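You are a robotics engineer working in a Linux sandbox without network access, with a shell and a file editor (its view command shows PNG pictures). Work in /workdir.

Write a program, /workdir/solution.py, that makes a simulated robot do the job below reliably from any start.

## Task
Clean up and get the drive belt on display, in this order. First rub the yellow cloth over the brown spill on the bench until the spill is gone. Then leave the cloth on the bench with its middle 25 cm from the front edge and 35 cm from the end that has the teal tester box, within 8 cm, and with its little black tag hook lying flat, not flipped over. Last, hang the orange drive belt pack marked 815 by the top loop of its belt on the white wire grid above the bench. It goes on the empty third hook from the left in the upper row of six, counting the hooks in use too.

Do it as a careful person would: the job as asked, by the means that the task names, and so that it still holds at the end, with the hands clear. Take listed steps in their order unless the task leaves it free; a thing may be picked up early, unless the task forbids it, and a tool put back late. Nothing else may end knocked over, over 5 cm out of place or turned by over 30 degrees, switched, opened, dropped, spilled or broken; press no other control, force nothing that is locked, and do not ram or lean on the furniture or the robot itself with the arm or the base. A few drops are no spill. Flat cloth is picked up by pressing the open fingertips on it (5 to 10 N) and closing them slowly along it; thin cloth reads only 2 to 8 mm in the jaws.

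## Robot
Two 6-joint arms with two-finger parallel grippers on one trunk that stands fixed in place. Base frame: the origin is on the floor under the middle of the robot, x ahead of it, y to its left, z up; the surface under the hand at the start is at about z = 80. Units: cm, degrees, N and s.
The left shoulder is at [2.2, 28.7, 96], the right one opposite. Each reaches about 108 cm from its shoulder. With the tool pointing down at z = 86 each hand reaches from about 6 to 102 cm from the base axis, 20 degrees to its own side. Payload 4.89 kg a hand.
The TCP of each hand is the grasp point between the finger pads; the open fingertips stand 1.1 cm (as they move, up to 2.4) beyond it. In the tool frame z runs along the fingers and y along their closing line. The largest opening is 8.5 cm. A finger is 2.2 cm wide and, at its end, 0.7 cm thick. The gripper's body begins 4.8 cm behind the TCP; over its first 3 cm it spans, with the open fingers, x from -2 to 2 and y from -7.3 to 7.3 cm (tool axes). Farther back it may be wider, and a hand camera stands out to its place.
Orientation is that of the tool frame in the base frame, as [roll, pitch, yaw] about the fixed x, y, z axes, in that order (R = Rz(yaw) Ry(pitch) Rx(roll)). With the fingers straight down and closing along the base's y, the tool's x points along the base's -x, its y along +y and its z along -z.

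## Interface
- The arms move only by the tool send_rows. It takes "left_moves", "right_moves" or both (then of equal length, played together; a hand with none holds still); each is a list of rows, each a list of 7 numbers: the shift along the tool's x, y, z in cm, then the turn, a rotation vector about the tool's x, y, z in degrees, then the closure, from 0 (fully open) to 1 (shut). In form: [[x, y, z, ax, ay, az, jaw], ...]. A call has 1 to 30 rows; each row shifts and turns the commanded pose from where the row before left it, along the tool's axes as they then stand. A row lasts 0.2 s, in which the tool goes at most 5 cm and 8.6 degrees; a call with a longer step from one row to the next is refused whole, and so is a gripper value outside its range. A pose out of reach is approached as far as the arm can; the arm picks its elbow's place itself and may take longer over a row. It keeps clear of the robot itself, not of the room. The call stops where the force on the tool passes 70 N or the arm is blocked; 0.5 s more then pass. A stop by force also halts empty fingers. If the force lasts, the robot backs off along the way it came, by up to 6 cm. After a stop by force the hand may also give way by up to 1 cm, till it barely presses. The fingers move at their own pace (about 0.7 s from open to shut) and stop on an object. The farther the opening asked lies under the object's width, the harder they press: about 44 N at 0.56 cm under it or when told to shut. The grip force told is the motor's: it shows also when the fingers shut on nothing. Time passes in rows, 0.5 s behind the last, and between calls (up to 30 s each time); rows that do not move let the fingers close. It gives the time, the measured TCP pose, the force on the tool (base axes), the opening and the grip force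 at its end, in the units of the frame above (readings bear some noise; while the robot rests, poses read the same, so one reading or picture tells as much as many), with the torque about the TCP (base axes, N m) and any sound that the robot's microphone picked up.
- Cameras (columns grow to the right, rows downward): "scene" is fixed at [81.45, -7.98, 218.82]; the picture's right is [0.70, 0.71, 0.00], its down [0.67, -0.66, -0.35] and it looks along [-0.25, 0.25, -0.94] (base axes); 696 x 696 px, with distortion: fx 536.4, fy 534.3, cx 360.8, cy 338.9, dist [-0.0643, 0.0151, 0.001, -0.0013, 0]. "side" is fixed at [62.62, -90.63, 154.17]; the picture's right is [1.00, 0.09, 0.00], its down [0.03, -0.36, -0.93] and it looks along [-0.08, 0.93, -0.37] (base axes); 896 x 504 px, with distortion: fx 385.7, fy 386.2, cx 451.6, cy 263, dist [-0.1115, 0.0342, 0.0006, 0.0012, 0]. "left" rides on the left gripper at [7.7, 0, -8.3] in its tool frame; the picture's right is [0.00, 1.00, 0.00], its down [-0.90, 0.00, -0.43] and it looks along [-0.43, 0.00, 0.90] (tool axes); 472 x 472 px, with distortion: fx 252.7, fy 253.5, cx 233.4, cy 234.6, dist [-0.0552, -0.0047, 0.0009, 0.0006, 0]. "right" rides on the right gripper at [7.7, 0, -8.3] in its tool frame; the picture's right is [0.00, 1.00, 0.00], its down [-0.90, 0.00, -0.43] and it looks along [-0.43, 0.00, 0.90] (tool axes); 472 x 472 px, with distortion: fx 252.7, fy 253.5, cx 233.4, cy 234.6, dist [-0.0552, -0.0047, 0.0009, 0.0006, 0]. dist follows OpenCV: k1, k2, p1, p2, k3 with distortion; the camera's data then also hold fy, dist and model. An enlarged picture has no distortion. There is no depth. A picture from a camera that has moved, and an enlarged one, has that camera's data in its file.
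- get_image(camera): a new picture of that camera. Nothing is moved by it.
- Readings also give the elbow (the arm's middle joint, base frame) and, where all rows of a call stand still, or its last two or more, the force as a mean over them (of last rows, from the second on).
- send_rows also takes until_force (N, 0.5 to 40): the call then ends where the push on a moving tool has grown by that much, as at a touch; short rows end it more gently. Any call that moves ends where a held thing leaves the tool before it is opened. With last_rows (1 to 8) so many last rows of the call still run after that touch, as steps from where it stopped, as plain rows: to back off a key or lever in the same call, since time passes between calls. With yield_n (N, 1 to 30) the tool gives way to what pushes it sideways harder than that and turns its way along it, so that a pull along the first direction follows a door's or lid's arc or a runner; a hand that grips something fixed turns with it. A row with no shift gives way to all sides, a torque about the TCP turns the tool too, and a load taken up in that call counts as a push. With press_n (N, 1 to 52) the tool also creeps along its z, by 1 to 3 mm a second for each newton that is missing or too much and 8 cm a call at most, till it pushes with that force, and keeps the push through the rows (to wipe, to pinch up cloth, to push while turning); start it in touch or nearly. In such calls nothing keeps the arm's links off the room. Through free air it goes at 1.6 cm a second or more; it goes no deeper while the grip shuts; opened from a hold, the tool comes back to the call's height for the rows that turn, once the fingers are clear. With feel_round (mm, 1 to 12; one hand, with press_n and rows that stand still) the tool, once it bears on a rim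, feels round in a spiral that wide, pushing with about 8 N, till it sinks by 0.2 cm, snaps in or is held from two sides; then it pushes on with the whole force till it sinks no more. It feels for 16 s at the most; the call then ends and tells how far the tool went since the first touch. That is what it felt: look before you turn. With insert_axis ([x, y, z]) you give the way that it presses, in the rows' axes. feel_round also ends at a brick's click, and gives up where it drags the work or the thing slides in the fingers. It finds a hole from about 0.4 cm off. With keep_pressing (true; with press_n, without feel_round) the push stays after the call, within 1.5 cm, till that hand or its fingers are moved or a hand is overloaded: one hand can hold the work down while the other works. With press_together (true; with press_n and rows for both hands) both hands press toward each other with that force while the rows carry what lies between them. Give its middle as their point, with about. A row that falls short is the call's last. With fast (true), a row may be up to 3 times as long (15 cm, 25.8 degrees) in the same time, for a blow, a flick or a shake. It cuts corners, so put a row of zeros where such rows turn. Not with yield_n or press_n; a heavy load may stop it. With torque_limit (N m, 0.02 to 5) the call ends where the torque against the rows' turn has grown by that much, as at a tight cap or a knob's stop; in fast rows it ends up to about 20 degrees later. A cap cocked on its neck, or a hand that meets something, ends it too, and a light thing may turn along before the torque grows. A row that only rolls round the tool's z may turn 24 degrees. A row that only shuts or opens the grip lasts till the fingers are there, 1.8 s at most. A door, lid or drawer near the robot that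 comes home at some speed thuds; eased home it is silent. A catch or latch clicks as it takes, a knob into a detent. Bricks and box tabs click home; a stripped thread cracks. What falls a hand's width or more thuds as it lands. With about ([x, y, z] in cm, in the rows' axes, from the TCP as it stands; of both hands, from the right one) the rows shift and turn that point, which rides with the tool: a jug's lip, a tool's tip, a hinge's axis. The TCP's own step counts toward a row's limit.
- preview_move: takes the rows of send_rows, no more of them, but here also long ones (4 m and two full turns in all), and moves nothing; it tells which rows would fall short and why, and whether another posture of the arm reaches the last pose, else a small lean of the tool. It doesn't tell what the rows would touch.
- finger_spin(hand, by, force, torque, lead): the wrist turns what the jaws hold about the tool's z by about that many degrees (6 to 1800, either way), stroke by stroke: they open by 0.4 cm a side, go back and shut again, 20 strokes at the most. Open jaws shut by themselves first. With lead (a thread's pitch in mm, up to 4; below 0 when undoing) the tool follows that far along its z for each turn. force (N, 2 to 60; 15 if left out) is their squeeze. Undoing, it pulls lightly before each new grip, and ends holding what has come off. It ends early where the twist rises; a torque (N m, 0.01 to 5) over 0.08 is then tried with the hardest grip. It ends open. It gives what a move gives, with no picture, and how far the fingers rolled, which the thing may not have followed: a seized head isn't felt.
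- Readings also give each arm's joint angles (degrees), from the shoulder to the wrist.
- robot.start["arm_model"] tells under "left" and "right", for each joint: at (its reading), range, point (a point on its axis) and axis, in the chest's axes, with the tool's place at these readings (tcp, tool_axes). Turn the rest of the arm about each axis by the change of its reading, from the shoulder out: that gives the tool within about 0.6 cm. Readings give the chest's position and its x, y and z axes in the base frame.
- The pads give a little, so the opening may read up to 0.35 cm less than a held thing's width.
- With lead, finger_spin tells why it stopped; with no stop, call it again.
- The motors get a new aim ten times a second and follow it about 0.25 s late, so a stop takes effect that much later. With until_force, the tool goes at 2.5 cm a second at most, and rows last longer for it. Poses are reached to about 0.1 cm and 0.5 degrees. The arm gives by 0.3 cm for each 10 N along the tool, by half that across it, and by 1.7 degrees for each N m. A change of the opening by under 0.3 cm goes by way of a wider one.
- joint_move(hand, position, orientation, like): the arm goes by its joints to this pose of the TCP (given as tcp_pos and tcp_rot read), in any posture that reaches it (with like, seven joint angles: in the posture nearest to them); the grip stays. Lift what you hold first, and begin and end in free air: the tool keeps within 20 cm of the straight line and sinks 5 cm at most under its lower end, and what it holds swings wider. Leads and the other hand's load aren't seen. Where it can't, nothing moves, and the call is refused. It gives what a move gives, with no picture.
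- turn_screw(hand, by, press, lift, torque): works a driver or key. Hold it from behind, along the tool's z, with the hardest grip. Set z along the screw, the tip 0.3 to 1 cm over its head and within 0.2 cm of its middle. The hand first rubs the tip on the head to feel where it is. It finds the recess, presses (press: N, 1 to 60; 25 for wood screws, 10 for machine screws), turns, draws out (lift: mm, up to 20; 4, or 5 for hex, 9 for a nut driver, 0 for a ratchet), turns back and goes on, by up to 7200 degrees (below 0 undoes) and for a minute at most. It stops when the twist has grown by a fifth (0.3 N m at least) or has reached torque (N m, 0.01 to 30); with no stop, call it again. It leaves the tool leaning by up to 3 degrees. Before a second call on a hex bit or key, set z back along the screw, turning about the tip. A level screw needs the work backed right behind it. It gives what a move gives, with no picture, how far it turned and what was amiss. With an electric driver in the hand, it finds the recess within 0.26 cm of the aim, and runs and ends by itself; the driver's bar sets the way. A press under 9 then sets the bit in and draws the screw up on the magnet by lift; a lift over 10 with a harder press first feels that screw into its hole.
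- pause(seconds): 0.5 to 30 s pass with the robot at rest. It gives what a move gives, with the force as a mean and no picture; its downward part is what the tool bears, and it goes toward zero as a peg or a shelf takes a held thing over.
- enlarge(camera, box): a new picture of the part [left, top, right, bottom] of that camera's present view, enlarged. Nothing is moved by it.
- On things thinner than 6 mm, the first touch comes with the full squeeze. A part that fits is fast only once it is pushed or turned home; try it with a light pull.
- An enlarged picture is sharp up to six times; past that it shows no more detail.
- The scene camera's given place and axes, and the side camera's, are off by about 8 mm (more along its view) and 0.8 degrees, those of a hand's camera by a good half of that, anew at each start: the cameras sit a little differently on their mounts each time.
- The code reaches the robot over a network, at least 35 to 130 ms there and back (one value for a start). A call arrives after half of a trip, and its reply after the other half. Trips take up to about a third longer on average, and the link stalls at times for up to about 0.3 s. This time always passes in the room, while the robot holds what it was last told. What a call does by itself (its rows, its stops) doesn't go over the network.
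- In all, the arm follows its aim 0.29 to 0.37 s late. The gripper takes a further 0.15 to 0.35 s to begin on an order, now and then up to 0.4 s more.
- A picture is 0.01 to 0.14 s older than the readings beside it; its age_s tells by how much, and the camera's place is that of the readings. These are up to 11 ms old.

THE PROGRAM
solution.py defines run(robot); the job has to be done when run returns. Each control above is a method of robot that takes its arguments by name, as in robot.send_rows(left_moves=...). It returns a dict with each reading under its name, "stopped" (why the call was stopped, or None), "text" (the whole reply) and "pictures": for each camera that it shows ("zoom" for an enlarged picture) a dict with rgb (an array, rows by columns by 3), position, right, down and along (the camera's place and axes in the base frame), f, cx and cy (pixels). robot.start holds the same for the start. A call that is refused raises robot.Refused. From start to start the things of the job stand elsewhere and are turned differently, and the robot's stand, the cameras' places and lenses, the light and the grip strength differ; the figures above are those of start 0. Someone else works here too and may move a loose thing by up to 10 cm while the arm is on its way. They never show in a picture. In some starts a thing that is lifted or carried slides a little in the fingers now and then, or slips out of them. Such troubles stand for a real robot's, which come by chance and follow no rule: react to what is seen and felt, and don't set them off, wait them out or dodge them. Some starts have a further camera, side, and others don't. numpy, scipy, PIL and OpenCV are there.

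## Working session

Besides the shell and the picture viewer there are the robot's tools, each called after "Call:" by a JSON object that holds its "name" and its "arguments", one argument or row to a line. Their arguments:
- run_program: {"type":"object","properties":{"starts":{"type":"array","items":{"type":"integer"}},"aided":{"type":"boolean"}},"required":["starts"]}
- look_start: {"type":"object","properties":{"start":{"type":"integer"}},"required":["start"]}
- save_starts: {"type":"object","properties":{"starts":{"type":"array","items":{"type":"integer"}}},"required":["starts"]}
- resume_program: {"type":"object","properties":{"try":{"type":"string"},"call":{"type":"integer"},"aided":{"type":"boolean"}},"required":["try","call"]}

Start 0 reads:
time: 0.0
left_tcp_pos: [33.16, 20.18, 149.96]
left_tcp_rot: [-180.0, 0.0, -180.0]
left_ft_force: [1.5, 0.4, -0.8]
left_moment: [0.05, -0.01, 0.02]
left_finger_gap: 8.5
left_finger_force: 0.1
left_joint angles: [16.2, 9.9, 0.0, 12.3, 22.2, 90.0, 16.2]
left_elbow: [12.89, 39.08, 137.98]
right_tcp_pos: [51.27, -28.2, 122.94]
right_tcp_rot: [180.0, 0.0, -180.0]
right_ft_force: [1.1, -0.7, 0.3]
right_moment: [0.01, -0.01, -0.01]
right_finger_gap: 8.54
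right_finger_force: 0.0
right_joint angles: [0.5, -3.8, 0.0, 80.9, 77.1, 90.0, 0.5]
right_elbow: [3.06, -41.46, 138.52]
chest position: [-0.0, -0.01, 96.01]
chest axes: [[1.0, 0.0, 0.0], [0.0, 1.0, 0.0], [0.0, 0.0, 1.0]]
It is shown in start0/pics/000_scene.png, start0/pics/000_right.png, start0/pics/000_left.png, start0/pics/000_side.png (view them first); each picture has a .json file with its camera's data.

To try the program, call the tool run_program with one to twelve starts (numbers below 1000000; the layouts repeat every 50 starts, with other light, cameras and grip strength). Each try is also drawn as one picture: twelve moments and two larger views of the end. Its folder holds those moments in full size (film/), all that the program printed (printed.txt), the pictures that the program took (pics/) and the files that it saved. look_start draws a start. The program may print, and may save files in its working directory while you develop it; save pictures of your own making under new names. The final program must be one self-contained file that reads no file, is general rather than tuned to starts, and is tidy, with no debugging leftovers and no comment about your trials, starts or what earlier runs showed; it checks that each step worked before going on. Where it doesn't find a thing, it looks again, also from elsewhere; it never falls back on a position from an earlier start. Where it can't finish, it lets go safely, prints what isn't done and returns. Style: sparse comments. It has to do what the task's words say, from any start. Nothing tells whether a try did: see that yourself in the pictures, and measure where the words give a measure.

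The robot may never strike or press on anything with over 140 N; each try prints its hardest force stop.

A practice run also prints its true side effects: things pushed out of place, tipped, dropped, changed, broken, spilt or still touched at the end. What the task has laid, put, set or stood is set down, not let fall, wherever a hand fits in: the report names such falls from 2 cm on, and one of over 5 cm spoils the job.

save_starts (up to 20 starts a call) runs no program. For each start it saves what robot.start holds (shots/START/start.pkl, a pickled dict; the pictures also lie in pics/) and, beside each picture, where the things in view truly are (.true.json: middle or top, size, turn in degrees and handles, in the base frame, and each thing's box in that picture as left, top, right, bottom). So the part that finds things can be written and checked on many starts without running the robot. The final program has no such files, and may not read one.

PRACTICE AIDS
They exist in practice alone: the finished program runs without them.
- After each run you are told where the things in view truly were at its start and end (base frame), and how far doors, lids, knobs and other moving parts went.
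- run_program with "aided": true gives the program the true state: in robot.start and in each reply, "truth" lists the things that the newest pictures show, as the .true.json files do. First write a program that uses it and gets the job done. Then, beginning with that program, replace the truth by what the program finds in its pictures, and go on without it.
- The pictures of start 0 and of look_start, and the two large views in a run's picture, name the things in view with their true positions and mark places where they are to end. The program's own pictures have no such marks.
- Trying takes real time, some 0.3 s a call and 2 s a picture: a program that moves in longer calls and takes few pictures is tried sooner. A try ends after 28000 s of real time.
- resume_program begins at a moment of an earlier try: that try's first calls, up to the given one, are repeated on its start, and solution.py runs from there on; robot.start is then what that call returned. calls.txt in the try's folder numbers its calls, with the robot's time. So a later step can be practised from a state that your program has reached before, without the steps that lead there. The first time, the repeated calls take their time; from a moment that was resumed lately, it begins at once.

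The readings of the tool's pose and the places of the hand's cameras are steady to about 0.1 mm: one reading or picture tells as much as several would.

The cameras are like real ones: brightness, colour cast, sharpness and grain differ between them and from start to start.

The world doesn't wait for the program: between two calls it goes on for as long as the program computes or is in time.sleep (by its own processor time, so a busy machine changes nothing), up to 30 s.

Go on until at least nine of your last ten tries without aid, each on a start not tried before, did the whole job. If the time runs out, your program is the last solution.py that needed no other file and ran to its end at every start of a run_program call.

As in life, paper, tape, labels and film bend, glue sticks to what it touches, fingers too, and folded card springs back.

```bash
cd /workdir; ls -laR . | head -60; cat start0/pics/*.json; nproc; free -g; python3 -V; python3 -c "import cv2, scipy, numpy; print(cv2.__version__, scipy.__version__, numpy.__version__)"; pip list 2>/dev/null
```

```text
.:
total 16
drwxr-xr-x  4 agent agent 4096 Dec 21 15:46 .
drwxr-xr-x 22 root  root  4096 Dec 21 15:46 ..
drwxr-xr-x  2 agent agent 4096 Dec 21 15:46 pics
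drwxr-xr-x  3 agent agent 4096 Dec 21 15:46 start0

./pics:
total 8
drwxr-xr-x 2 agent agent 4096 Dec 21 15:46 .
drwxr-xr-x 4 agent agent 4096 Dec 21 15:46 ..

./start0:
total 12
drwxr-xr-x 3 agent agent 4096 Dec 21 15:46 .
drwxr-xr-x 4 agent agent 4096 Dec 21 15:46 ..
drwxr-xr-x 2 agent agent 4096 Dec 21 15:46 pics

./start0/pics:
total 1816
drwxr-xr-x 2 agent agent   4096 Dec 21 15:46 .
drwxr-xr-x 3 agent agent   4096 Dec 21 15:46 ..
-rw-r--r-- 1 agent agent    272 Jan  1  1970 000_left.json
-rw-r--r-- 1 agent agent 274192 Jan  1  1970 000_left.png
-rw-r--r-- 1 agent agent    275 Jan  1  1970 000_right.json
-rw-r--r-- 1 agent agent 267541 Jan  1  1970 000_right.png
-rw-r--r-- 1 agent agent    272 Jan  1  1970 000_scene.json
-rw-r--r-- 1 agent agent 694471 Jan  1  1970 000_scene.png
-rw-r--r-- 1 agent agent    273 Jan  1  1970 000_side.json
-rw-r--r-- 1 agent agent 593784 Jan  1  1970 000_side.png
{"position": [25.5, 20.19, 158.22], "right": [-0.0001, 1.0, -0.0024], "down": [0.9027, 0.001, 0.4302], "along": [0.4302, -0.0022, -0.9027], "f": 252.7, "cx": 233.4, "cy": 234.6, "fy": 253.5, "dist": [-0.0552, -0.0047, 0.0009, 0.0006, 0], "model": "radial", "age_s": 0.036}{"position": [43.58, -28.25, 131.22], "right": [-0.0001, 1.0, -0.0024], "down": [0.9027, 0.0012, 0.4304], "along": [0.4304, -0.0021, -0.9027], "f": 252.7, "cx": 233.4, "cy": 234.6, "fy": 253.5, "dist": [-0.0552, -0.0047, 0.0009, 0.0006, 0], "model": "radial", "age_s": 0.026}{"position": [81.45, -7.98, 218.82], "right": [0.703, 0.7112, 0.0], "down": [0.6659, -0.6582, -0.3512], "along": [-0.2498, 0.2469, -0.9363], "f": 536.4, "cx": 360.8, "cy": 338.9, "fy": 534.3, "dist": [-0.0643, 0.0151, 0.001, -0.0013, 0], "model": "radial", "age_s": 0.057}{"position": [62.62, -90.63, 154.17], "right": [0.9959, 0.0903, 0.0],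 "down": [0.0331, -0.3648, -0.9305], "along": [-0.084, 0.9267, -0.3663], "f": 385.7, "cx": 451.6, "cy": 263.0, "fy": 386.2, "dist": [-0.1115, 0.0342, 0.0006, 0.0012, 0], "model": "radial", "age_s": 0.089}2
               total        used        free      shared  buff/cache   available
Mem:               3           0           3           0           0           3
Swap:              0           0           0
Python 3.13.15
4.12.0 1.16.1 2.3.5
```

View /workdir/start0/pics/000_scene.png

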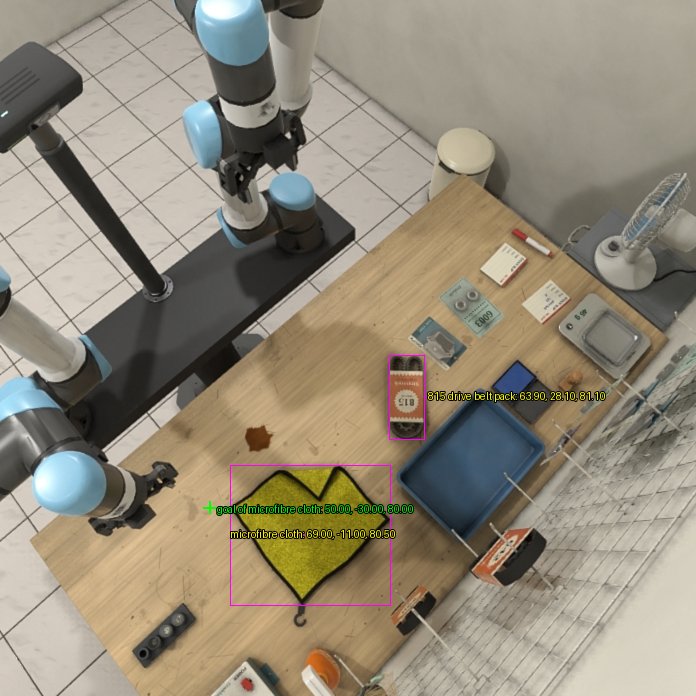

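View /workdir/start0/pics/000_side.png

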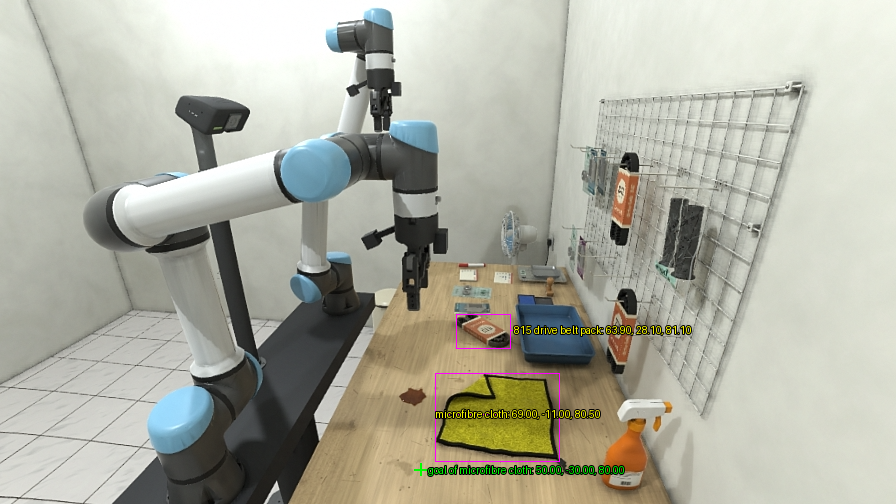

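View /workdir/start0/pics/000_left.png

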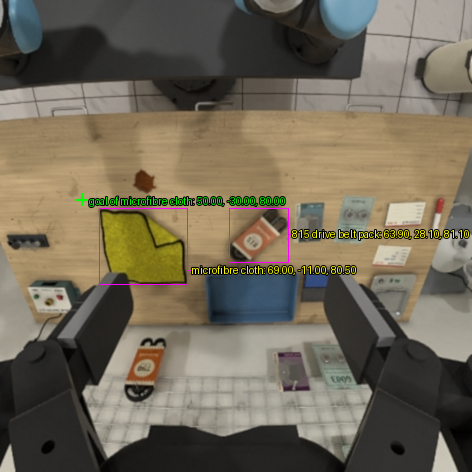

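View /workdir/start0/pics/000_right.png

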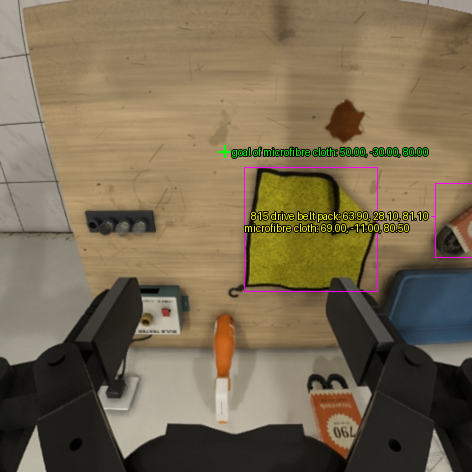

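Call:
{"name": "save_starts", "arguments": {
  "starts": [0,1,2,3,4,5,6,7,8,9,10,11,12,13,14,15,16,17,18,19]
}}

```text
shots/0: start.pkl, pics/000_scene.true.json, pics/000_right.true.json, pics/000_left.true.json, pics/000_side.true.json
shots/1: start.pkl, pics/000_scene.true.json, pics/000_right.true.json, pics/000_left.true.json, pics/000_side.true.json
shots/2: start.pkl, pics/000_scene.true.json, pics/000_right.true.json, pics/000_left.true.json, pics/000_side.true.json
shots/3: start.pkl, pics/000_scene.true.json, pics/000_right.true.json, pics/000_left.true.json, pics/000_side.true.json
shots/4: start.pkl, pics/000_scene.true.json, pics/000_right.true.json, pics/000_left.true.json, pics/000_side.true.json
shots/5: start.pkl, pics/000_scene.true.json, pics/000_right.true.json, pics/000_left.true.json, pics/000_side.true.json
shots/6: start.pkl, pics/000_scene.true.json, pics/000_right.true.json, pics/000_left.true.json, pics/000_side.true.json
shots/7: start.pkl, pics/000_scene.true.json, pics/000_right.true.json, pics/000_left.true.json, pics/000_side.true.json
shots/8: start.pkl, pics/000_scene.true.json, pics/000_right.true.json, pics/000_left.true.json, pics/000_side.true.json
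shots/9: start.pkl, pics/000_scene.true.json, pics/000_right.true.json, pics/000_left.true.json, pics/000_side.true.json
shots/10: start.pkl, pics/000_scene.true.json, pics/000_right.true.json, pics/000_left.true.json, pics/000_side.true.json
shots/11: start.pkl, pics/000_scene.true.json, pics/000_right.true.json, pics/000_left.true.json, pics/000_side.true.json
shots/12: start.pkl, pics/000_scene.true.json, pics/000_right.true.json, pics/000_left.true.json, pics/000_side.true.json
shots/13: start.pkl, pics/000_scene.true.json, pics/000_right.true.json, pics/000_left.true.json, pics/000_side.true.json
shots/14: start.pkl, pics/000_scene.true.json, pics/000_right.true.json, pics/000_left.true.json, pics/000_side.true.json
shots/15: start.pkl, pics/000_scene.true.json, pics/000_right.true.json, pics/000_left.true.json, pics/000_side.true.json
shots/16: start.pkl, pics/000_scene.true.json, pics/000_right.true.json, pics/000_left.true.json, pics/000_side.true.json
shots/17: start.pkl, pics/000_scene.true.json, pics/000_right.true.json, pics/000_left.true.json, pics/000_side.true.json
shots/18: start.pkl, pics/000_scene.true.json, pics/000_right.true.json, pics/000_left.true.json, pics/000_side.true.json
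shots/19: start.pkl, pics/000_scene.true.json, pics/000_right.true.json, pics/000_left.true.json, pics/000_side.true.json
```

Call:
{"name": "look_start", "arguments": {
  "start": 1
}}

```text
time: 0.0
left_tcp_pos: [51.28, 28.19, 122.95]
left_tcp_rot: [-180.0, 0.0, -180.0]
left_ft_force: [-0.3, 0.0, -0.3]
left_moment: [0.01, 0.01, 0.01]
left_finger_gap: 8.55
left_finger_force: 0.1
left_joint angles: [0.5, -3.8, 0.0, 80.9, 77.1, 90.0, 0.5]
left_elbow: [3.21, 41.22, 138.25]
right_tcp_pos: [51.27, -28.18, 122.95]
right_tcp_rot: [-180.0, 0.0, -180.0]
right_ft_force: [0.5, 0.7, -0.1]
right_moment: [-0.02, 0.01, 0.0]
right_finger_gap: 8.51
right_finger_force: 0.1
right_joint angles: [0.5, -3.8, 0.0, 80.9, 77.1, 90.0, 0.5]
right_elbow: [3.16, -41.35, 138.62]
chest position: [-0.01, -0.0, 96.01]
chest axes: [[1.0, 0.0, 0.0], [0.0, 1.0, 0.0], [0.0, 0.0, 1.0]]
pictures: runs/002_start1/pics/000_scene.png, runs/002_start1/pics/000_right.png, runs/002_start1/pics/000_left.png, runs/002_start1/pics/000_side.png
```

Call:
{"name": "save_starts", "arguments": {
  "starts": [20,21,22,23,24,25,26,27,28,29,30,31,32,33,34,35,36,37,38,39]
}}

```text
shots/20: start.pkl, pics/000_scene.true.json, pics/000_right.true.json, pics/000_left.true.json, pics/000_side.true.json
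shots/21: start.pkl, pics/000_scene.true.json, pics/000_right.true.json, pics/000_left.true.json, pics/000_side.true.json
shots/22: start.pkl, pics/000_scene.true.json, pics/000_right.true.json, pics/000_left.true.json, pics/000_side.true.json
shots/23: start.pkl, pics/000_scene.true.json, pics/000_right.true.json, pics/000_left.true.json, pics/000_side.true.json
shots/24: start.pkl, pics/000_scene.true.json, pics/000_right.true.json, pics/000_left.true.json, pics/000_side.true.json
shots/25: start.pkl, pics/000_scene.true.json, pics/000_right.true.json, pics/000_left.true.json, pics/000_side.true.json
shots/26: start.pkl, pics/000_scene.true.json, pics/000_right.true.json, pics/000_left.true.json, pics/000_side.true.json
shots/27: start.pkl, pics/000_scene.true.json, pics/000_right.true.json, pics/000_left.true.json, pics/000_side.true.json
shots/28: start.pkl, pics/000_scene.true.json, pics/000_right.true.json, pics/000_left.true.json, pics/000_side.true.json
shots/29: start.pkl, pics/000_scene.true.json, pics/000_right.true.json, pics/000_left.true.json, pics/000_side.true.json
shots/30: start.pkl, pics/000_scene.true.json, pics/000_right.true.json, pics/000_left.true.json, pics/000_side.true.json
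shots/31: start.pkl, pics/000_scene.true.json, pics/000_right.true.json, pics/000_left.true.json, pics/000_side.true.json
shots/32: start.pkl, pics/000_scene.true.json, pics/000_right.true.json, pics/000_left.true.json, pics/000_side.true.json
shots/33: start.pkl, pics/000_scene.true.json, pics/000_right.true.json, pics/000_left.true.json, pics/000_side.true.json
shots/34: start.pkl, pics/000_scene.true.json, pics/000_right.true.json, pics/000_left.true.json, pics/000_side.true.json
shots/35: start.pkl, pics/000_scene.true.json, pics/000_right.true.json, pics/000_left.true.json, pics/000_side.true.json
shots/36: start.pkl, pics/000_scene.true.json, pics/000_right.true.json, pics/000_left.true.json, pics/000_side.true.json
shots/37: start.pkl, pics/000_scene.true.json, pics/000_right.true.json, pics/000_left.true.json, pics/000_side.true.json
shots/38: start.pkl, pics/000_scene.true.json, pics/000_right.true.json, pics/000_left.true.json, pics/000_side.true.json
shots/39: start.pkl, pics/000_scene.true.json, pics/000_right.true.json, pics/000_left.true.json, pics/000_side.true.json
```

```bash
cd /workdir; ls shots/0 shots/0/pics; cat shots/0/pics/*.true.json; python3 -c "
import pickle
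s=pickle.load(open('shots/0/start.pkl','rb'))
for k,v in s.items():
    if k=='pictures':
        for c,p in v.items(): print(c,{a:(b.shape if a=='rgb' else b) for a,b in p.items()})
    else: print(repr(k),repr(v))
"
```

```text
shots/0:
pics
start.pkl

shots/0/pics:
000_left.json
000_left.png
000_left.true.json
000_right.json
000_right.png
000_right.true.json
000_scene.json
000_scene.png
000_scene.true.json
000_side.json
000_side.png
000_side.true.json
{"time_s": 0.0, "things": [{"name": "microfibre cloth", "centre": [69.0, -11.0, 80.5], "corners": [[82.2, -25.6, 80.4], [83.0, 3.1, 80.4], [65.2, 2.9, 81.4], [53.5, -23.4, 81.1]], "top_z": 82.2, "box": [99, 208, 187, 284]}, {"name": "bench top", "top": [65.0, 15.0, 80.0], "size": [76.0, 156.0], "yaw": -180.0}, {"name": "815 drive belt pack", "centre": [63.9, 28.1, 81.1], "size": [8.7, 22.5, 2.2], "yaw": -136.0, "tilt": 0, "foot_top_z": [80.0, 82.2], "box": [229, 208, 288, 262]}, {"name": "third upper bench hook", "top": [98.0, 22.5, 143.0], "size": [0.6, 10.0], "yaw": -90.0}]}{"time_s": 0.0, "things": [{"name": "microfibre cloth", "centre": [69.0, -11.0, 80.5], "corners": [[82.2, -25.6, 80.4], [83.0, 3.1, 80.4], [65.2, 2.9, 81.4], [53.5, -23.4, 81.1]], "top_z": 82.2, "box": [244, 167, 377, 291]}, {"name": "bench top", "top": [65.0, 15.0, 80.0], "size": [76.0, 156.0], "yaw": -180.0}, {"name": "815 drive belt pack", "centre": [63.9, 28.1, 81.1], "size": [8.7, 22.5, 2.2], "yaw": -136.0, "tilt": 0, "foot_top_z": [80.0, 82.2], "box": [435, 183, 499, 257]}, {"name": "third upper bench hook", "top": [98.0, 22.5, 143.0], "size": [0.6, 10.0], "yaw": -90.0}]}{"time_s": 0.0, "things": [{"name": "microfibre cloth", "centre": [69.0, -11.0, 80.5], "corners": [[82.2, -25.6, 80.4], [83.0, 3.1, 80.4], [65.2, 2.9, 81.4], [53.5, -23.4, 81.1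]], "top_z": 82.2, "box": [230, 465, 390, 605]}, {"name": "bench top", "top": [65.0, 15.0, 80.0], "size": [76.0, 156.0], "yaw": -180.0}, {"name": "815 drive belt pack", "centre": [63.9, 28.1, 81.1], "size": [8.7, 22.5, 2.2], "yaw": -136.0, "tilt": 0, "foot_top_z": [80.0, 82.2], "box": [389, 355, 424, 439]}, {"name": "third upper bench hook", "top": [98.0, 22.5, 143.0], "size": [0.6, 10.0], "yaw": -90.0}]}{"time_s": 0.0, "things": [{"name": "microfibre cloth", "centre": [69.0, -11.0, 80.5], "corners": [[82.2, -25.6, 80.4], [83.0, 3.1, 80.4], [65.2, 2.9, 81.4], [53.5, -23.4, 81.1]], "top_z": 82.2, "box": [435, 373, 559, 461]}, {"name": "bench top", "top": [65.0, 15.0, 80.0], "size": [76.0, 156.0], "yaw": -180.0}, {"name": "815 drive belt pack", "centre": [63.9, 28.1, 81.1], "size": [8.7, 22.5, 2.2], "yaw": -136.0, "tilt": 0, "foot_top_z": [80.0, 82.2], "box": [456, 314, 510, 348]}, {"name": "third upper bench hook", "top": [98.0, 22.5, 143.0], "size": [0.6, 10.0], "yaw": -90.0}]}'stopped' None
'text' 'time: 0.0\nleft_tcp_pos: [33.16, 20.18, 149.96]\nleft_tcp_rot: [-180.0, 0.0, -180.0]\nleft_ft_force: [1.5, 0.4, -0.8]\nleft_moment: [0.05, -0.01, 0.02]\nleft_finger_gap: 8.5\nleft_finger_force: 0.1\nleft_joint angles: [16.2, 9.9, 0.0, 12.3, 22.2, 90.0, 16.2]\nleft_elbow: [12.89, 39.08, 137.98]\nright_tcp_pos: [51.27, -28.2, 122.94]\nright_tcp_rot: [180.0, 0.0, -180.0]\nright_ft_force: [1.1, -0.7, 0.3]\nright_moment: [0.01, -0.01, -0.01]\nright_finger_gap: 8.54\nright_finger_force: 0.0\nright_joint angles: [0.5, -3.8, 0.0, 80.9, 77.1, 90.0, 0.5]\nright_elbow: [3.06, -41.46, 138.52]\nchest position: [-0.0, -0.01, 96.01]\nchest axes: [[1.0, 0.0, 0.0], [0.0, 1.0, 0.0], [0.0, 0.0, 1.0]]'
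'time' 0.0
'left_tcp_pos' [33.16, 20.18, 149.96]
'left_tcp_rot' [-180.0, 0.0, -180.0]
'left_ft_force' [1.5, 0.4, -0.8]
'left_moment' [0.05, -0.01, 0.02]
'left_finger_gap' 8.5
'left_finger_force' 0.1
'left_joint angles' [16.2, 9.9, 0.0, 12.3, 22.2, 90.0, 16.2]
'left_elbow' [12.89, 39.08, 137.98]
'right_tcp_pos' [51.27, -28.2, 122.94]
'right_tcp_rot' [180.0, 0.0, -180.0]
'right_ft_force' [1.1, -0.7, 0.3]
'right_moment' [0.01, -0.01, -0.01]
'right_finger_gap' 8.54
'right_finger_force' 0.0
'right_joint angles' [0.5, -3.8, 0.0, 80.9, 77.1, 90.0, 0.5]
'right_elbow' [3.06, -41.46, 138.52]
'chest position' [-0.0, -0.01, 96.01]
'chest axes' [[1.0, 0.0, 0.0], [0.0, 1.0, 0.0], [0.0, 0.0, 1.0]]
scene {'position': array([ 81.45,  -7.98, 218.82]), 'right': array([0.703 , 0.7112, 0.    ]), 'down': array([ 0.6659, -0.6582, -0.3512]), 'along': array([-0.2498,  0.2469, -0.9363]), 'f': 536.4, 'cx': 360.8, 'cy': 338.9, 'fy': 534.3, 'dist': array([-0.0643,  0.0151,  0.001 , -0.0013,  0.    ]), 'model': 'radial', 'age_s': 0.057, 'rgb': (696, 696, 3)}
right {'position': array([ 43.58, -28.25, 131.22]), 'right': array([-1.0e-04,  1.0e+00, -2.4e-03]), 'down': array([0.9027, 0.0012, 0.4304]), 'along': array([ 0.4304, -0.0021, -0.9027]), 'f': 252.7, 'cx': 233.4, 'cy': 234.6, 'fy': 253.5, 'dist': array([-0.0552, -0.0047,  0.0009,  0.0006,  0.    ]), 'model': 'radial', 'age_s': 0.026, 'rgb': (472, 472, 3)}
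left {'position': array([ 25.5 ,  20.19, 158.22]), 'right': array([-1.0e-04,  1.0e+00, -2.4e-03]), 'down': array([0.9027, 0.001 , 0.4302]), 'along': array([ 0.4302, -0.0022, -0.9027]), 'f': 252.7, 'cx': 233.4, 'cy': 234.6, 'fy': 253.5, 'dist': array([-0.0552, -0.0047,  0.0009,  0.0006,  0.    ]), 'model': 'radial', 'age_s': 0.036, 'rgb': (472, 472, 3)}
side {'position': array([ 62.62, -90.63, 154.17]), 'right': array([0.9959, 0.0903, 0.    ]), 'down': array([ 0.0331, -0.3648, -0.9305]), 'along': array([-0.084 ,  0.9267, -0.3663]), 'f': 385.7, 'cx': 451.6, 'cy': 263.0, 'fy': 386.2, 'dist': array([-0.1115,  0.0342,  0.0006,  0.0012,  0.    ]), 'model': 'radial', 'age_s': 0.089, 'rgb': (504, 896, 3)}
'arm_model' {'left': {'at': [16.17, 9.93, 0.0, 12.29, 22.22, 89.99, 16.17], 'range': [[-170.0, 170.0], [-95.0, 112.0], [0.0, 0.0], [2.0, 164.0], [-66.0, 273.0], [-170.0, 170.0], [-175.0, 175.0]], 'point': [[6.0, 42.0, 0.0], [2.16, 28.75, 0.0], [2.16, 28.75, 0.0], [12.84, 39.29, 41.86], [27.08, 35.16, 78.15], [23.54, 22.96, 78.15], [33.15, 20.17, 68.15]], 'axis': [[0.0, 0.0, -1.0], [0.2785, 0.9604, 0.0], [0.0, 0.0, 0.0], [0.2785, 0.9604, 0.0], [-0.2785, -0.9604, 0.0], [0.9604, -0.2785, 0.0001], [0.0, 0.0001, 1.0]], 'slides': [False, False, False, False, False, False, False], 'tcp': [33.15, 20.17, 53.95], 'tool_axes': [[-1.0, 0.0, 0.0], [0.0, 1.0, -0.0001], [0.0, -0.0001, -1.0]]}, 'right': {'at': [0.51, -3.81, 0.0, 80.92, 77.11, 90.0, 0.51], 'range': [[-170.0, 170.0], [-95.0, 112.0], [0.0, 0.0], [2.0, 164.0], [-66.0, 273.0], [-170.0, 170.0], [-175.0, 175.0]], 'point': [[6.0, -42.0, 0.0], [5.88, -28.2, 0.0], [5.88, -28.2, 0.0], [3.17, -41.33, 42.41], [41.38, -40.99, 51.15], [41.27, -28.29, 51.15], [51.27, -28.2, 41.15]], 'axis': [[0.0, 0.0, 1.0], [-0.0089, 1.0, 0.0], [0.0, 0.0, 0.0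], [-0.0089, 1.0, 0.0], [0.0089, -1.0, 0.0], [-1.0, -0.0089, 0.0001], [-0.0001, 0.0, -1.0]], 'slides': [False, False, False, False, False, False, False], 'tcp': [51.27, -28.2, 26.95], 'tool_axes': [[-1.0, 0.0, 0.0001], [0.0, 1.0, 0.0], [-0.0001, 0.0, -1.0]]}}
```

Call:
{"name": "save_starts", "arguments": {
  "starts": [40,41,42,43,44,45,46,47,48,49]
}}

```text
shots/40: start.pkl, pics/000_scene.true.json, pics/000_right.true.json, pics/000_left.true.json, pics/000_side.true.json
shots/41: start.pkl, pics/000_scene.true.json, pics/000_right.true.json, pics/000_left.true.json, pics/000_side.true.json
shots/42: start.pkl, pics/000_scene.true.json, pics/000_right.true.json, pics/000_left.true.json, pics/000_side.true.json
shots/43: start.pkl, pics/000_scene.true.json, pics/000_right.true.json, pics/000_left.true.json, pics/000_side.true.json
shots/44: start.pkl, pics/000_scene.true.json, pics/000_right.true.json, pics/000_left.true.json, pics/000_side.true.json
shots/45: start.pkl, pics/000_scene.true.json, pics/000_right.true.json, pics/000_left.true.json, pics/000_side.true.json
shots/46: start.pkl, pics/000_scene.true.json, pics/000_right.true.json, pics/000_left.true.json, pics/000_side.true.json
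shots/47: start.pkl, pics/000_scene.true.json, pics/000_right.true.json, pics/000_left.true.json, pics/000_side.true.json
shots/48: start.pkl, pics/000_scene.true.json, pics/000_right.true.json, pics/000_left.true.json, pics/000_side.true.json
shots/49: start.pkl, pics/000_scene.true.json, pics/000_right.true.json, pics/000_left.true.json, pics/000_side.true.json
```

```bash
cd /workdir; mkdir -p dev out; cat > dev/tab.py <<'E'
import pickle,json,glob
for i in range(50):
    try: s=pickle.load(open(f'shots/{i}/start.pkl','rb'))
    except: continue
    T={}
    for f in glob.glob(f'shots/{i}/pics/*.true.json'):
        for t in json.load(open(f))['things']: T[t['name']]=t
    c=T.get('microfibre cloth');b=T.get('bench top');p=T.get('815 drive belt pack');h=T.get('third upper bench hook')
    print(i,'cloth',c['centre'],'bench',b['top'],b['size'],b['yaw'],'pack',p['centre'],p['yaw'],p['size'],'hook',h and (h['top'],h['yaw'],h['size']),'side' in s['pictures'], [k for k in T if k not in ('microfibre cloth','bench top','815 drive belt pack','third upper bench hook')])
E
python3 dev/tab.py
cat > dev/mont.py <<'E'
import sys,pickle,numpy as np,cv2
cam=sys.argv[1]; ids=list(map(int,sys.argv[2].split(','))); nc=int(sys.argv[3]); sz=int(sys.argv[4])
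ims=[]
for i in ids:
    s=pickle.load(open(f'shots/{i}/start.pkl','rb'))
    im=s['pictures'][cam]['rgb'][:,:,::-1].copy()
    im=cv2.resize(im,(sz,int(sz*im.shape[0]/im.shape[1])),interpolation=cv2.INTER_AREA)
    cv2.putText(im,str(i),(5,22),0,0.8,(0,0,255),2); ims.append(im)
H=max(a.shape[0] for a in ims)
ims=[np.pad(a,((0,H-a.shape[0]),(0,0),(0,0))) for a in ims]
while len(ims)%nc: ims.append(ims[0]*0)
cv2.imwrite('out/mont.png',np.vstack([np.hstack(ims[k:k+nc]) for k in range(0,len(ims),nc)]))
E
python3 dev/mont.py scene 1,2,3,4,5,6,7,8,9,10,11,12 4 480
```

```text
0 cloth [69.0, -11.0, 80.5] bench [65.0, 15.0, 80.0] [76.0, 156.0] -180.0 pack [63.9, 28.1, 81.1] -136.0 [8.7, 22.5, 2.2] hook ([98.0, 22.5, 143.0], -90.0, [0.6, 10.0]) True []
1 cloth [74.0, -11.0, 80.5] bench [70.0, 15.0, 80.0] [76.0, 156.0] -180.0 pack [63.7, 24.3, 81.1] 62.0 [8.7, 22.5, 2.2] hook ([103.0, 22.5, 143.0], -90.0, [0.6, 10.0]) True []
2 cloth [69.0, -11.0, 80.5] bench [65.0, 15.0, 80.0] [76.0, 156.0] -180.0 pack [59.9, 28.0, 81.1] -1.0 [8.7, 22.5, 2.2] hook ([98.0, 22.5, 143.0], -90.0, [0.6, 10.0]) True []
3 cloth [64.0, -16.0, 80.5] bench [60.0, 10.0, 80.0] [76.0, 156.0] -180.0 pack [59.3, 21.1, 81.1] -176.0 [8.7, 22.5, 2.2] hook ([93.0, 17.5, 143.0], -90.0, [0.6, 10.0]) True ['front brake pad pack', 'rear brake pad pack', 'hand grip pack']
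4 cloth [69.0, -11.0, 80.5] bench [65.0, 15.0, 80.0] [76.0, 156.0] -180.0 pack [57.1, 21.4, 81.1] -101.0 [8.7, 22.5, 2.2] hook ([98.0, 22.5, 143.0], -90.0, [0.6, 10.0]) True []
5 cloth [69.0, -11.0, 80.5] bench [65.0, 15.0, 80.0] [76.0, 156.0] -180.0 pack [57.1, 22.0, 81.1] -123.0 [8.7, 22.5, 2.2] hook ([98.0, 22.5, 143.0], -90.0, [0.6, 10.0]) True []
6 cloth [69.0, -16.0, 80.5] bench [65.0, 10.0, 80.0] [76.0, 156.0] -180.0 pack [54.8, 21.9, 81.1] 105.0 [8.7, 22.5, 2.2] hook ([98.0, 17.5, 143.0], -90.0, [0.6, 10.0]) True ['front brake pad pack']
7 cloth [64.0, -11.0, 80.5] bench [60.0, 15.0, 80.0] [76.0, 156.0] -180.0 pack [51.3, 24.9, 81.1] 20.0 [8.7, 22.5, 2.2] hook ([93.0, 22.5, 143.0], -90.0, [0.6, 10.0]) True ['front brake pad pack', 'hand grip pack', 'indicator bulb', 'rear brake pad pack']
8 cloth [74.0, -6.0, 80.5] bench [70.0, 20.0, 80.0] [76.0, 156.0] -180.0 pack [66.1, 25.5, 81.1] -172.0 [8.7, 22.5, 2.2] hook ([103.0, 27.5, 143.0], -90.0, [0.6, 10.0]) True []
9 cloth [69.0, -11.0, 80.5] bench [65.0, 15.0, 80.0] [76.0, 156.0] -180.0 pack [54.2, 25.9, 81.1] -130.0 [8.7, 22.5, 2.2] hook ([98.0, 22.5, 143.0], -90.0, [0.6, 10.0]) True []
10 cloth [69.0, -11.0, 80.5] bench [65.0, 15.0, 80.0] [76.0, 156.0] -180.0 pack [57.5, 29.1, 81.1] 69.0 [8.7, 22.5, 2.2] hook ([98.0, 22.5, 143.0], -90.0, [0.6, 10.0]) True []
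11 cloth [69.0, -16.0, 80.5] bench [65.0, 10.0, 80.0] [76.0, 156.0] -180.0 pack [56.7, 19.1, 81.1] -55.0 [8.7, 22.5, 2.2] hook ([98.0, 17.5, 143.0], -90.0, [0.6, 10.0]) True ['front brake pad pack']
12 cloth [69.0, -11.0, 80.5] bench [65.0, 15.0, 80.0] [76.0, 156.0] -180.0 pack [56.8, 22.3, 81.1] 122.0 [8.7, 22.5, 2.2] hook ([98.0, 22.5, 143.0], -90.0, [0.6, 10.0]) True []
13 cloth [64.0, -11.0, 80.5] bench [60.0, 15.0, 80.0] [76.0, 156.0] -180.0 pack [53.2, 21.5, 81.1] -125.0 [8.7, 22.5, 2.2] hook ([93.0, 22.5, 143.0], -90.0, [0.6, 10.0]) True ['hand grip pack', 'indicator bulb']
14 cloth [74.0, -11.0, 80.5] bench [70.0, 15.0, 80.0] [76.0, 156.0] -180.0 pack [62.3, 22.1, 81.1] 61.0 [8.7, 22.5, 2.2] hook ([103.0, 22.5, 143.0], -90.0, [0.6, 10.0]) True []
15 cloth [69.0, -11.0, 80.5] bench [65.0, 15.0, 80.0] [76.0, 156.0] -180.0 pack [59.9, 25.7, 81.1] -11.0 [8.7, 22.5, 2.2] hook ([98.0, 22.5, 143.0], -90.0, [0.6, 10.0]) True []
16 cloth [74.0, -6.0, 80.5] bench [70.0, 20.0, 80.0] [76.0, 156.0] -180.0 pack [61.6, 36.0, 81.1] -94.0 [8.7, 22.5, 2.2] hook ([103.0, 27.5, 143.0], -90.0, [0.6, 10.0]) True []
17 cloth [69.0, -16.0, 80.5] bench [65.0, 10.0, 80.0] [76.0, 156.0] -180.0 pack [67.7, 21.8, 81.1] 162.0 [8.7, 22.5, 2.2] hook ([98.0, 17.5, 143.0], -90.0, [0.6, 10.0]) True []
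18 cloth [64.0, -16.0, 80.5] bench [60.0, 10.0, 80.0] [76.0, 156.0] -180.0 pack [56.2, 21.7, 81.1] 48.0 [8.7, 22.5, 2.2] hook ([93.0, 17.5, 143.0], -90.0, [0.6, 10.0]) True ['front brake pad pack', 'rear brake pad pack', 'hand grip pack']
19 cloth [69.0, -11.0, 80.5] bench [65.0, 15.0, 80.0] [76.0, 156.0] -180.0 pack [59.8, 21.7, 81.1] -153.0 [8.7, 22.5, 2.2] hook ([98.0, 22.5, 143.0], -90.0, [0.6, 10.0]) True []
20 cloth [74.0, -11.0, 80.5] bench [70.0, 15.0, 80.0] [76.0, 156.0] -180.0 pack [58.8, 31.0, 81.1] -94.0 [8.7, 22.5, 2.2] hook ([103.0, 22.5, 143.0], -90.0, [0.6, 10.0]) True []
21 cloth [69.0, -11.0, 80.5] bench [65.0, 15.0, 80.0] [76.0, 156.0] -180.0 pack [58.2, 23.8, 81.1] -41.0 [8.7, 22.5, 2.2] hook ([98.0, 22.5, 143.0], -90.0, [0.6, 10.0]) True []
22 cloth [69.0, -11.0, 80.5] bench [65.0, 15.0, 80.0] [76.0, 156.0] -180.0 pack [54.4, 30.3, 81.1] -93.0 [8.7, 22.5, 2.2] hook ([98.0, 22.5, 143.0], -90.0, [0.6, 10.0]) True []
23 cloth [74.0, -16.1, 80.5] bench [70.0, 10.0, 80.0] [76.0, 156.0] 180.0 pack [61.7, 20.3, 81.1] -64.0 [8.7, 22.5, 2.2] hook ([103.0, 17.5, 143.0], -90.0, [0.6, 10.0]) True ['front brake pad pack']
24 cloth [64.0, -16.0, 80.5] bench [60.0, 10.0, 80.0] [76.0, 156.0] -180.0 pack [52.9, 19.3, 81.1] -82.0 [8.7, 22.5, 2.2] hook ([93.0, 17.5, 143.0], -90.0, [0.6, 10.0]) True ['front brake pad pack', 'rear brake pad pack', 'hand grip pack']
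25 cloth [74.0, -6.0, 80.5] bench [70.0, 20.0, 80.0] [76.0, 156.0] -180.0 pack [64.0, 31.2, 81.1] -66.0 [8.7, 22.5, 2.2] hook ([103.0, 27.5, 143.0], -90.0, [0.6, 10.0]) True []
26 cloth [69.0, -16.0, 80.5] bench [65.0, 10.0, 80.0] [76.0, 156.0] -180.0 pack [54.2, 22.5, 81.1] -92.0 [8.7, 22.5, 2.2] hook ([98.0, 17.5, 143.0], -90.0, [0.6, 10.0]) True ['front brake pad pack']
27 cloth [79.0, -11.0, 80.5] bench [75.0, 15.0, 80.0] [76.0, 156.0] -180.0 pack [65.2, 31.0, 81.1] -94.0 [8.7, 22.5, 2.2] hook ([108.0, 22.5, 143.0], -90.0, [0.6, 10.0]) True []
28 cloth [74.0, -11.0, 80.5] bench [70.0, 15.0, 80.0] [76.0, 156.0] -180.0 pack [64.2, 28.1, 81.1] 82.0 [8.7, 22.5, 2.2] hook ([103.0, 22.5, 143.0], -90.0, [0.6, 10.0]) True []
29 cloth [74.0, -16.0, 80.5] bench [70.0, 10.0, 80.0] [76.0, 156.0] -180.0 pack [63.7, 18.6, 81.1] -174.0 [8.7, 22.5, 2.2] hook ([103.0, 17.5, 143.0], -90.0, [0.6, 10.0]) True []
30 cloth [64.0, -11.0, 80.5] bench [60.0, 15.0, 80.0] [76.0, 156.0] -180.0 pack [52.2, 25.9, 81.1] -99.0 [8.7, 22.5, 2.2] hook ([93.0, 22.5, 143.0], -90.0, [0.6, 10.0]) True ['front brake pad pack', 'hand grip pack', 'indicator bulb', 'rear brake pad pack']
31 cloth [74.0, -16.0, 80.5] bench [70.0, 10.0, 80.0] [76.0, 156.0] -180.0 pack [61.8, 20.4, 81.1] -54.0 [8.7, 22.5, 2.2] hook ([103.0, 17.5, 143.0], -90.0, [0.6, 10.0]) True []
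32 cloth [74.0, -6.0, 80.5] bench [70.0, 20.0, 80.0] [76.0, 156.0] -180.0 pack [60.5, 32.3, 81.1] 109.0 [8.7, 22.5, 2.2] hook ([103.0, 27.5, 143.0], -90.0, [0.6, 10.0]) True []
33 cloth [69.0, -11.0, 80.5] bench [65.0, 15.0, 80.0] [76.0, 156.0] -180.0 pack [58.8, 31.0, 81.1] -85.0 [8.7, 22.5, 2.2] hook ([98.0, 22.5, 143.0], -90.0, [0.6, 10.0]) True []
34 cloth [74.0, -11.0, 80.5] bench [70.0, 15.0, 80.0] [76.0, 156.0] -180.0 pack [65.5, 22.4, 81.1] -172.0 [8.7, 22.5, 2.2] hook ([103.0, 22.5, 143.0], -90.0, [0.6, 10.0]) True []
35 cloth [64.0, -11.0, 80.5] bench [60.0, 15.0, 80.0] [76.0, 156.0] -180.0 pack [49.8, 31.0, 81.1] -94.0 [8.7, 22.5, 2.2] hook ([93.0, 22.5, 143.0], -90.0, [0.6, 10.0]) True ['hand grip pack', 'indicator bulb']
36 cloth [64.0, -6.0, 80.5] bench [60.0, 20.0, 80.0] [76.0, 156.0] -180.0 pack [51.4, 31.1, 81.1] 106.0 [8.7, 22.5, 2.2] hook ([93.0, 27.5, 143.0], -90.0, [0.6, 10.0]) True ['indicator bulb']
37 cloth [69.0, -11.0, 80.5] bench [65.0, 15.0, 80.0] [76.0, 156.0] -180.0 pack [56.9, 27.8, 81.1] 139.0 [8.7, 22.5, 2.2] hook ([98.0, 22.5, 143.0], -90.0, [0.6, 10.0]) True []
38 cloth [64.0, -6.0, 80.5] bench [60.0, 20.0, 80.0] [76.0, 156.0] -180.0 pack [51.1, 28.0, 81.1] -102.0 [8.7, 22.5, 2.2] hook ([93.0, 27.5, 143.0], -90.0, [0.6, 10.0]) True ['indicator bulb']
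39 cloth [69.0, -16.1, 80.5] bench [65.0, 10.0, 80.0] [76.0, 156.0] 180.0 pack [57.7, 18.9, 81.1] 12.0 [8.7, 22.5, 2.2] hook ([98.0, 17.5, 143.0], -90.0, [0.6, 10.0]) True ['front brake pad pack']
40 cloth [64.0, -6.0, 80.5] bench [60.0, 20.0, 80.0] [76.0, 156.0] -180.0 pack [56.5, 31.7, 81.1] 152.0 [8.7, 22.5, 2.2] hook ([93.0, 27.5, 143.0], -90.0, [0.6, 10.0]) True ['indicator bulb']
41 cloth [64.0, -6.0, 80.5] bench [60.0, 20.0, 80.0] [76.0, 156.0] -180.0 pack [52.4, 29.0, 81.1] -54.0 [8.7, 22.5, 2.2] hook ([93.0, 27.5, 143.0], -90.0, [0.6, 10.0]) True ['indicator bulb']
42 cloth [69.0, -11.0, 80.5] bench [65.0, 15.0, 80.0] [76.0, 156.0] -180.0 pack [56.0, 27.3, 81.1] -49.0 [8.7, 22.5, 2.2] hook ([98.0, 22.5, 143.0], -90.0, [0.6, 10.0]) True []
43 cloth [69.0, -16.0, 80.5] bench [65.0, 10.0, 80.0] [76.0, 156.0] -180.0 pack [62.3, 18.1, 81.1] -109.0 [8.7, 22.5, 2.2] hook ([98.0, 17.5, 143.0], -90.0, [0.6, 10.0]) True []
44 cloth [69.0, -16.0, 80.5] bench [65.0, 10.0, 80.0] [76.0, 156.0] -180.0 pack [60.7, 22.1, 81.1] -6.0 [8.7, 22.5, 2.2] hook ([98.0, 17.5, 143.0], -90.0, [0.6, 10.0]) True ['front brake pad pack']
45 cloth [64.0, -6.0, 80.5] bench [60.0, 20.0, 80.0] [76.0, 156.0] -180.0 pack [56.2, 28.9, 81.1] 66.0 [8.7, 22.5, 2.2] hook ([93.0, 27.5, 143.0], -90.0, [0.6, 10.0]) True ['indicator bulb']
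46 cloth [64.0, -11.0, 80.5] bench [60.0, 15.0, 80.0] [76.0, 156.0] -180.0 pack [52.8, 21.0, 81.1] -73.0 [8.7, 22.5, 2.2] hook ([93.0, 22.5, 143.0], -90.0, [0.6, 10.0]) True ['front brake pad pack', 'hand grip pack', 'indicator bulb', 'rear brake pad pack']
47 cloth [69.0, -6.0, 80.5] bench [65.0, 20.0, 80.0] [76.0, 156.0] -180.0 pack [58.3, 29.3, 81.1] -8.0 [8.7, 22.5, 2.2] hook ([98.0, 27.5, 143.0], -90.0, [0.6, 10.0]) True ['indicator bulb']
48 cloth [64.0, -11.0, 80.5] bench [60.0, 15.0, 80.0] [76.0, 156.0] -180.0 pack [54.1, 20.8, 81.1] -133.0 [8.7, 22.5, 2.2] hook ([93.0, 22.5, 143.0], -90.0, [0.6, 10.0]) True ['hand grip pack', 'indicator bulb']
49 cloth [69.0, -11.0, 80.5] bench [65.0, 15.0, 80.0] [76.0, 156.0] -180.0 pack [57.5, 22.8, 81.1] -134.0 [8.7, 22.5, 2.2] hook ([98.0, 22.5, 143.0], -90.0, [0.6, 10.0]) True []
```

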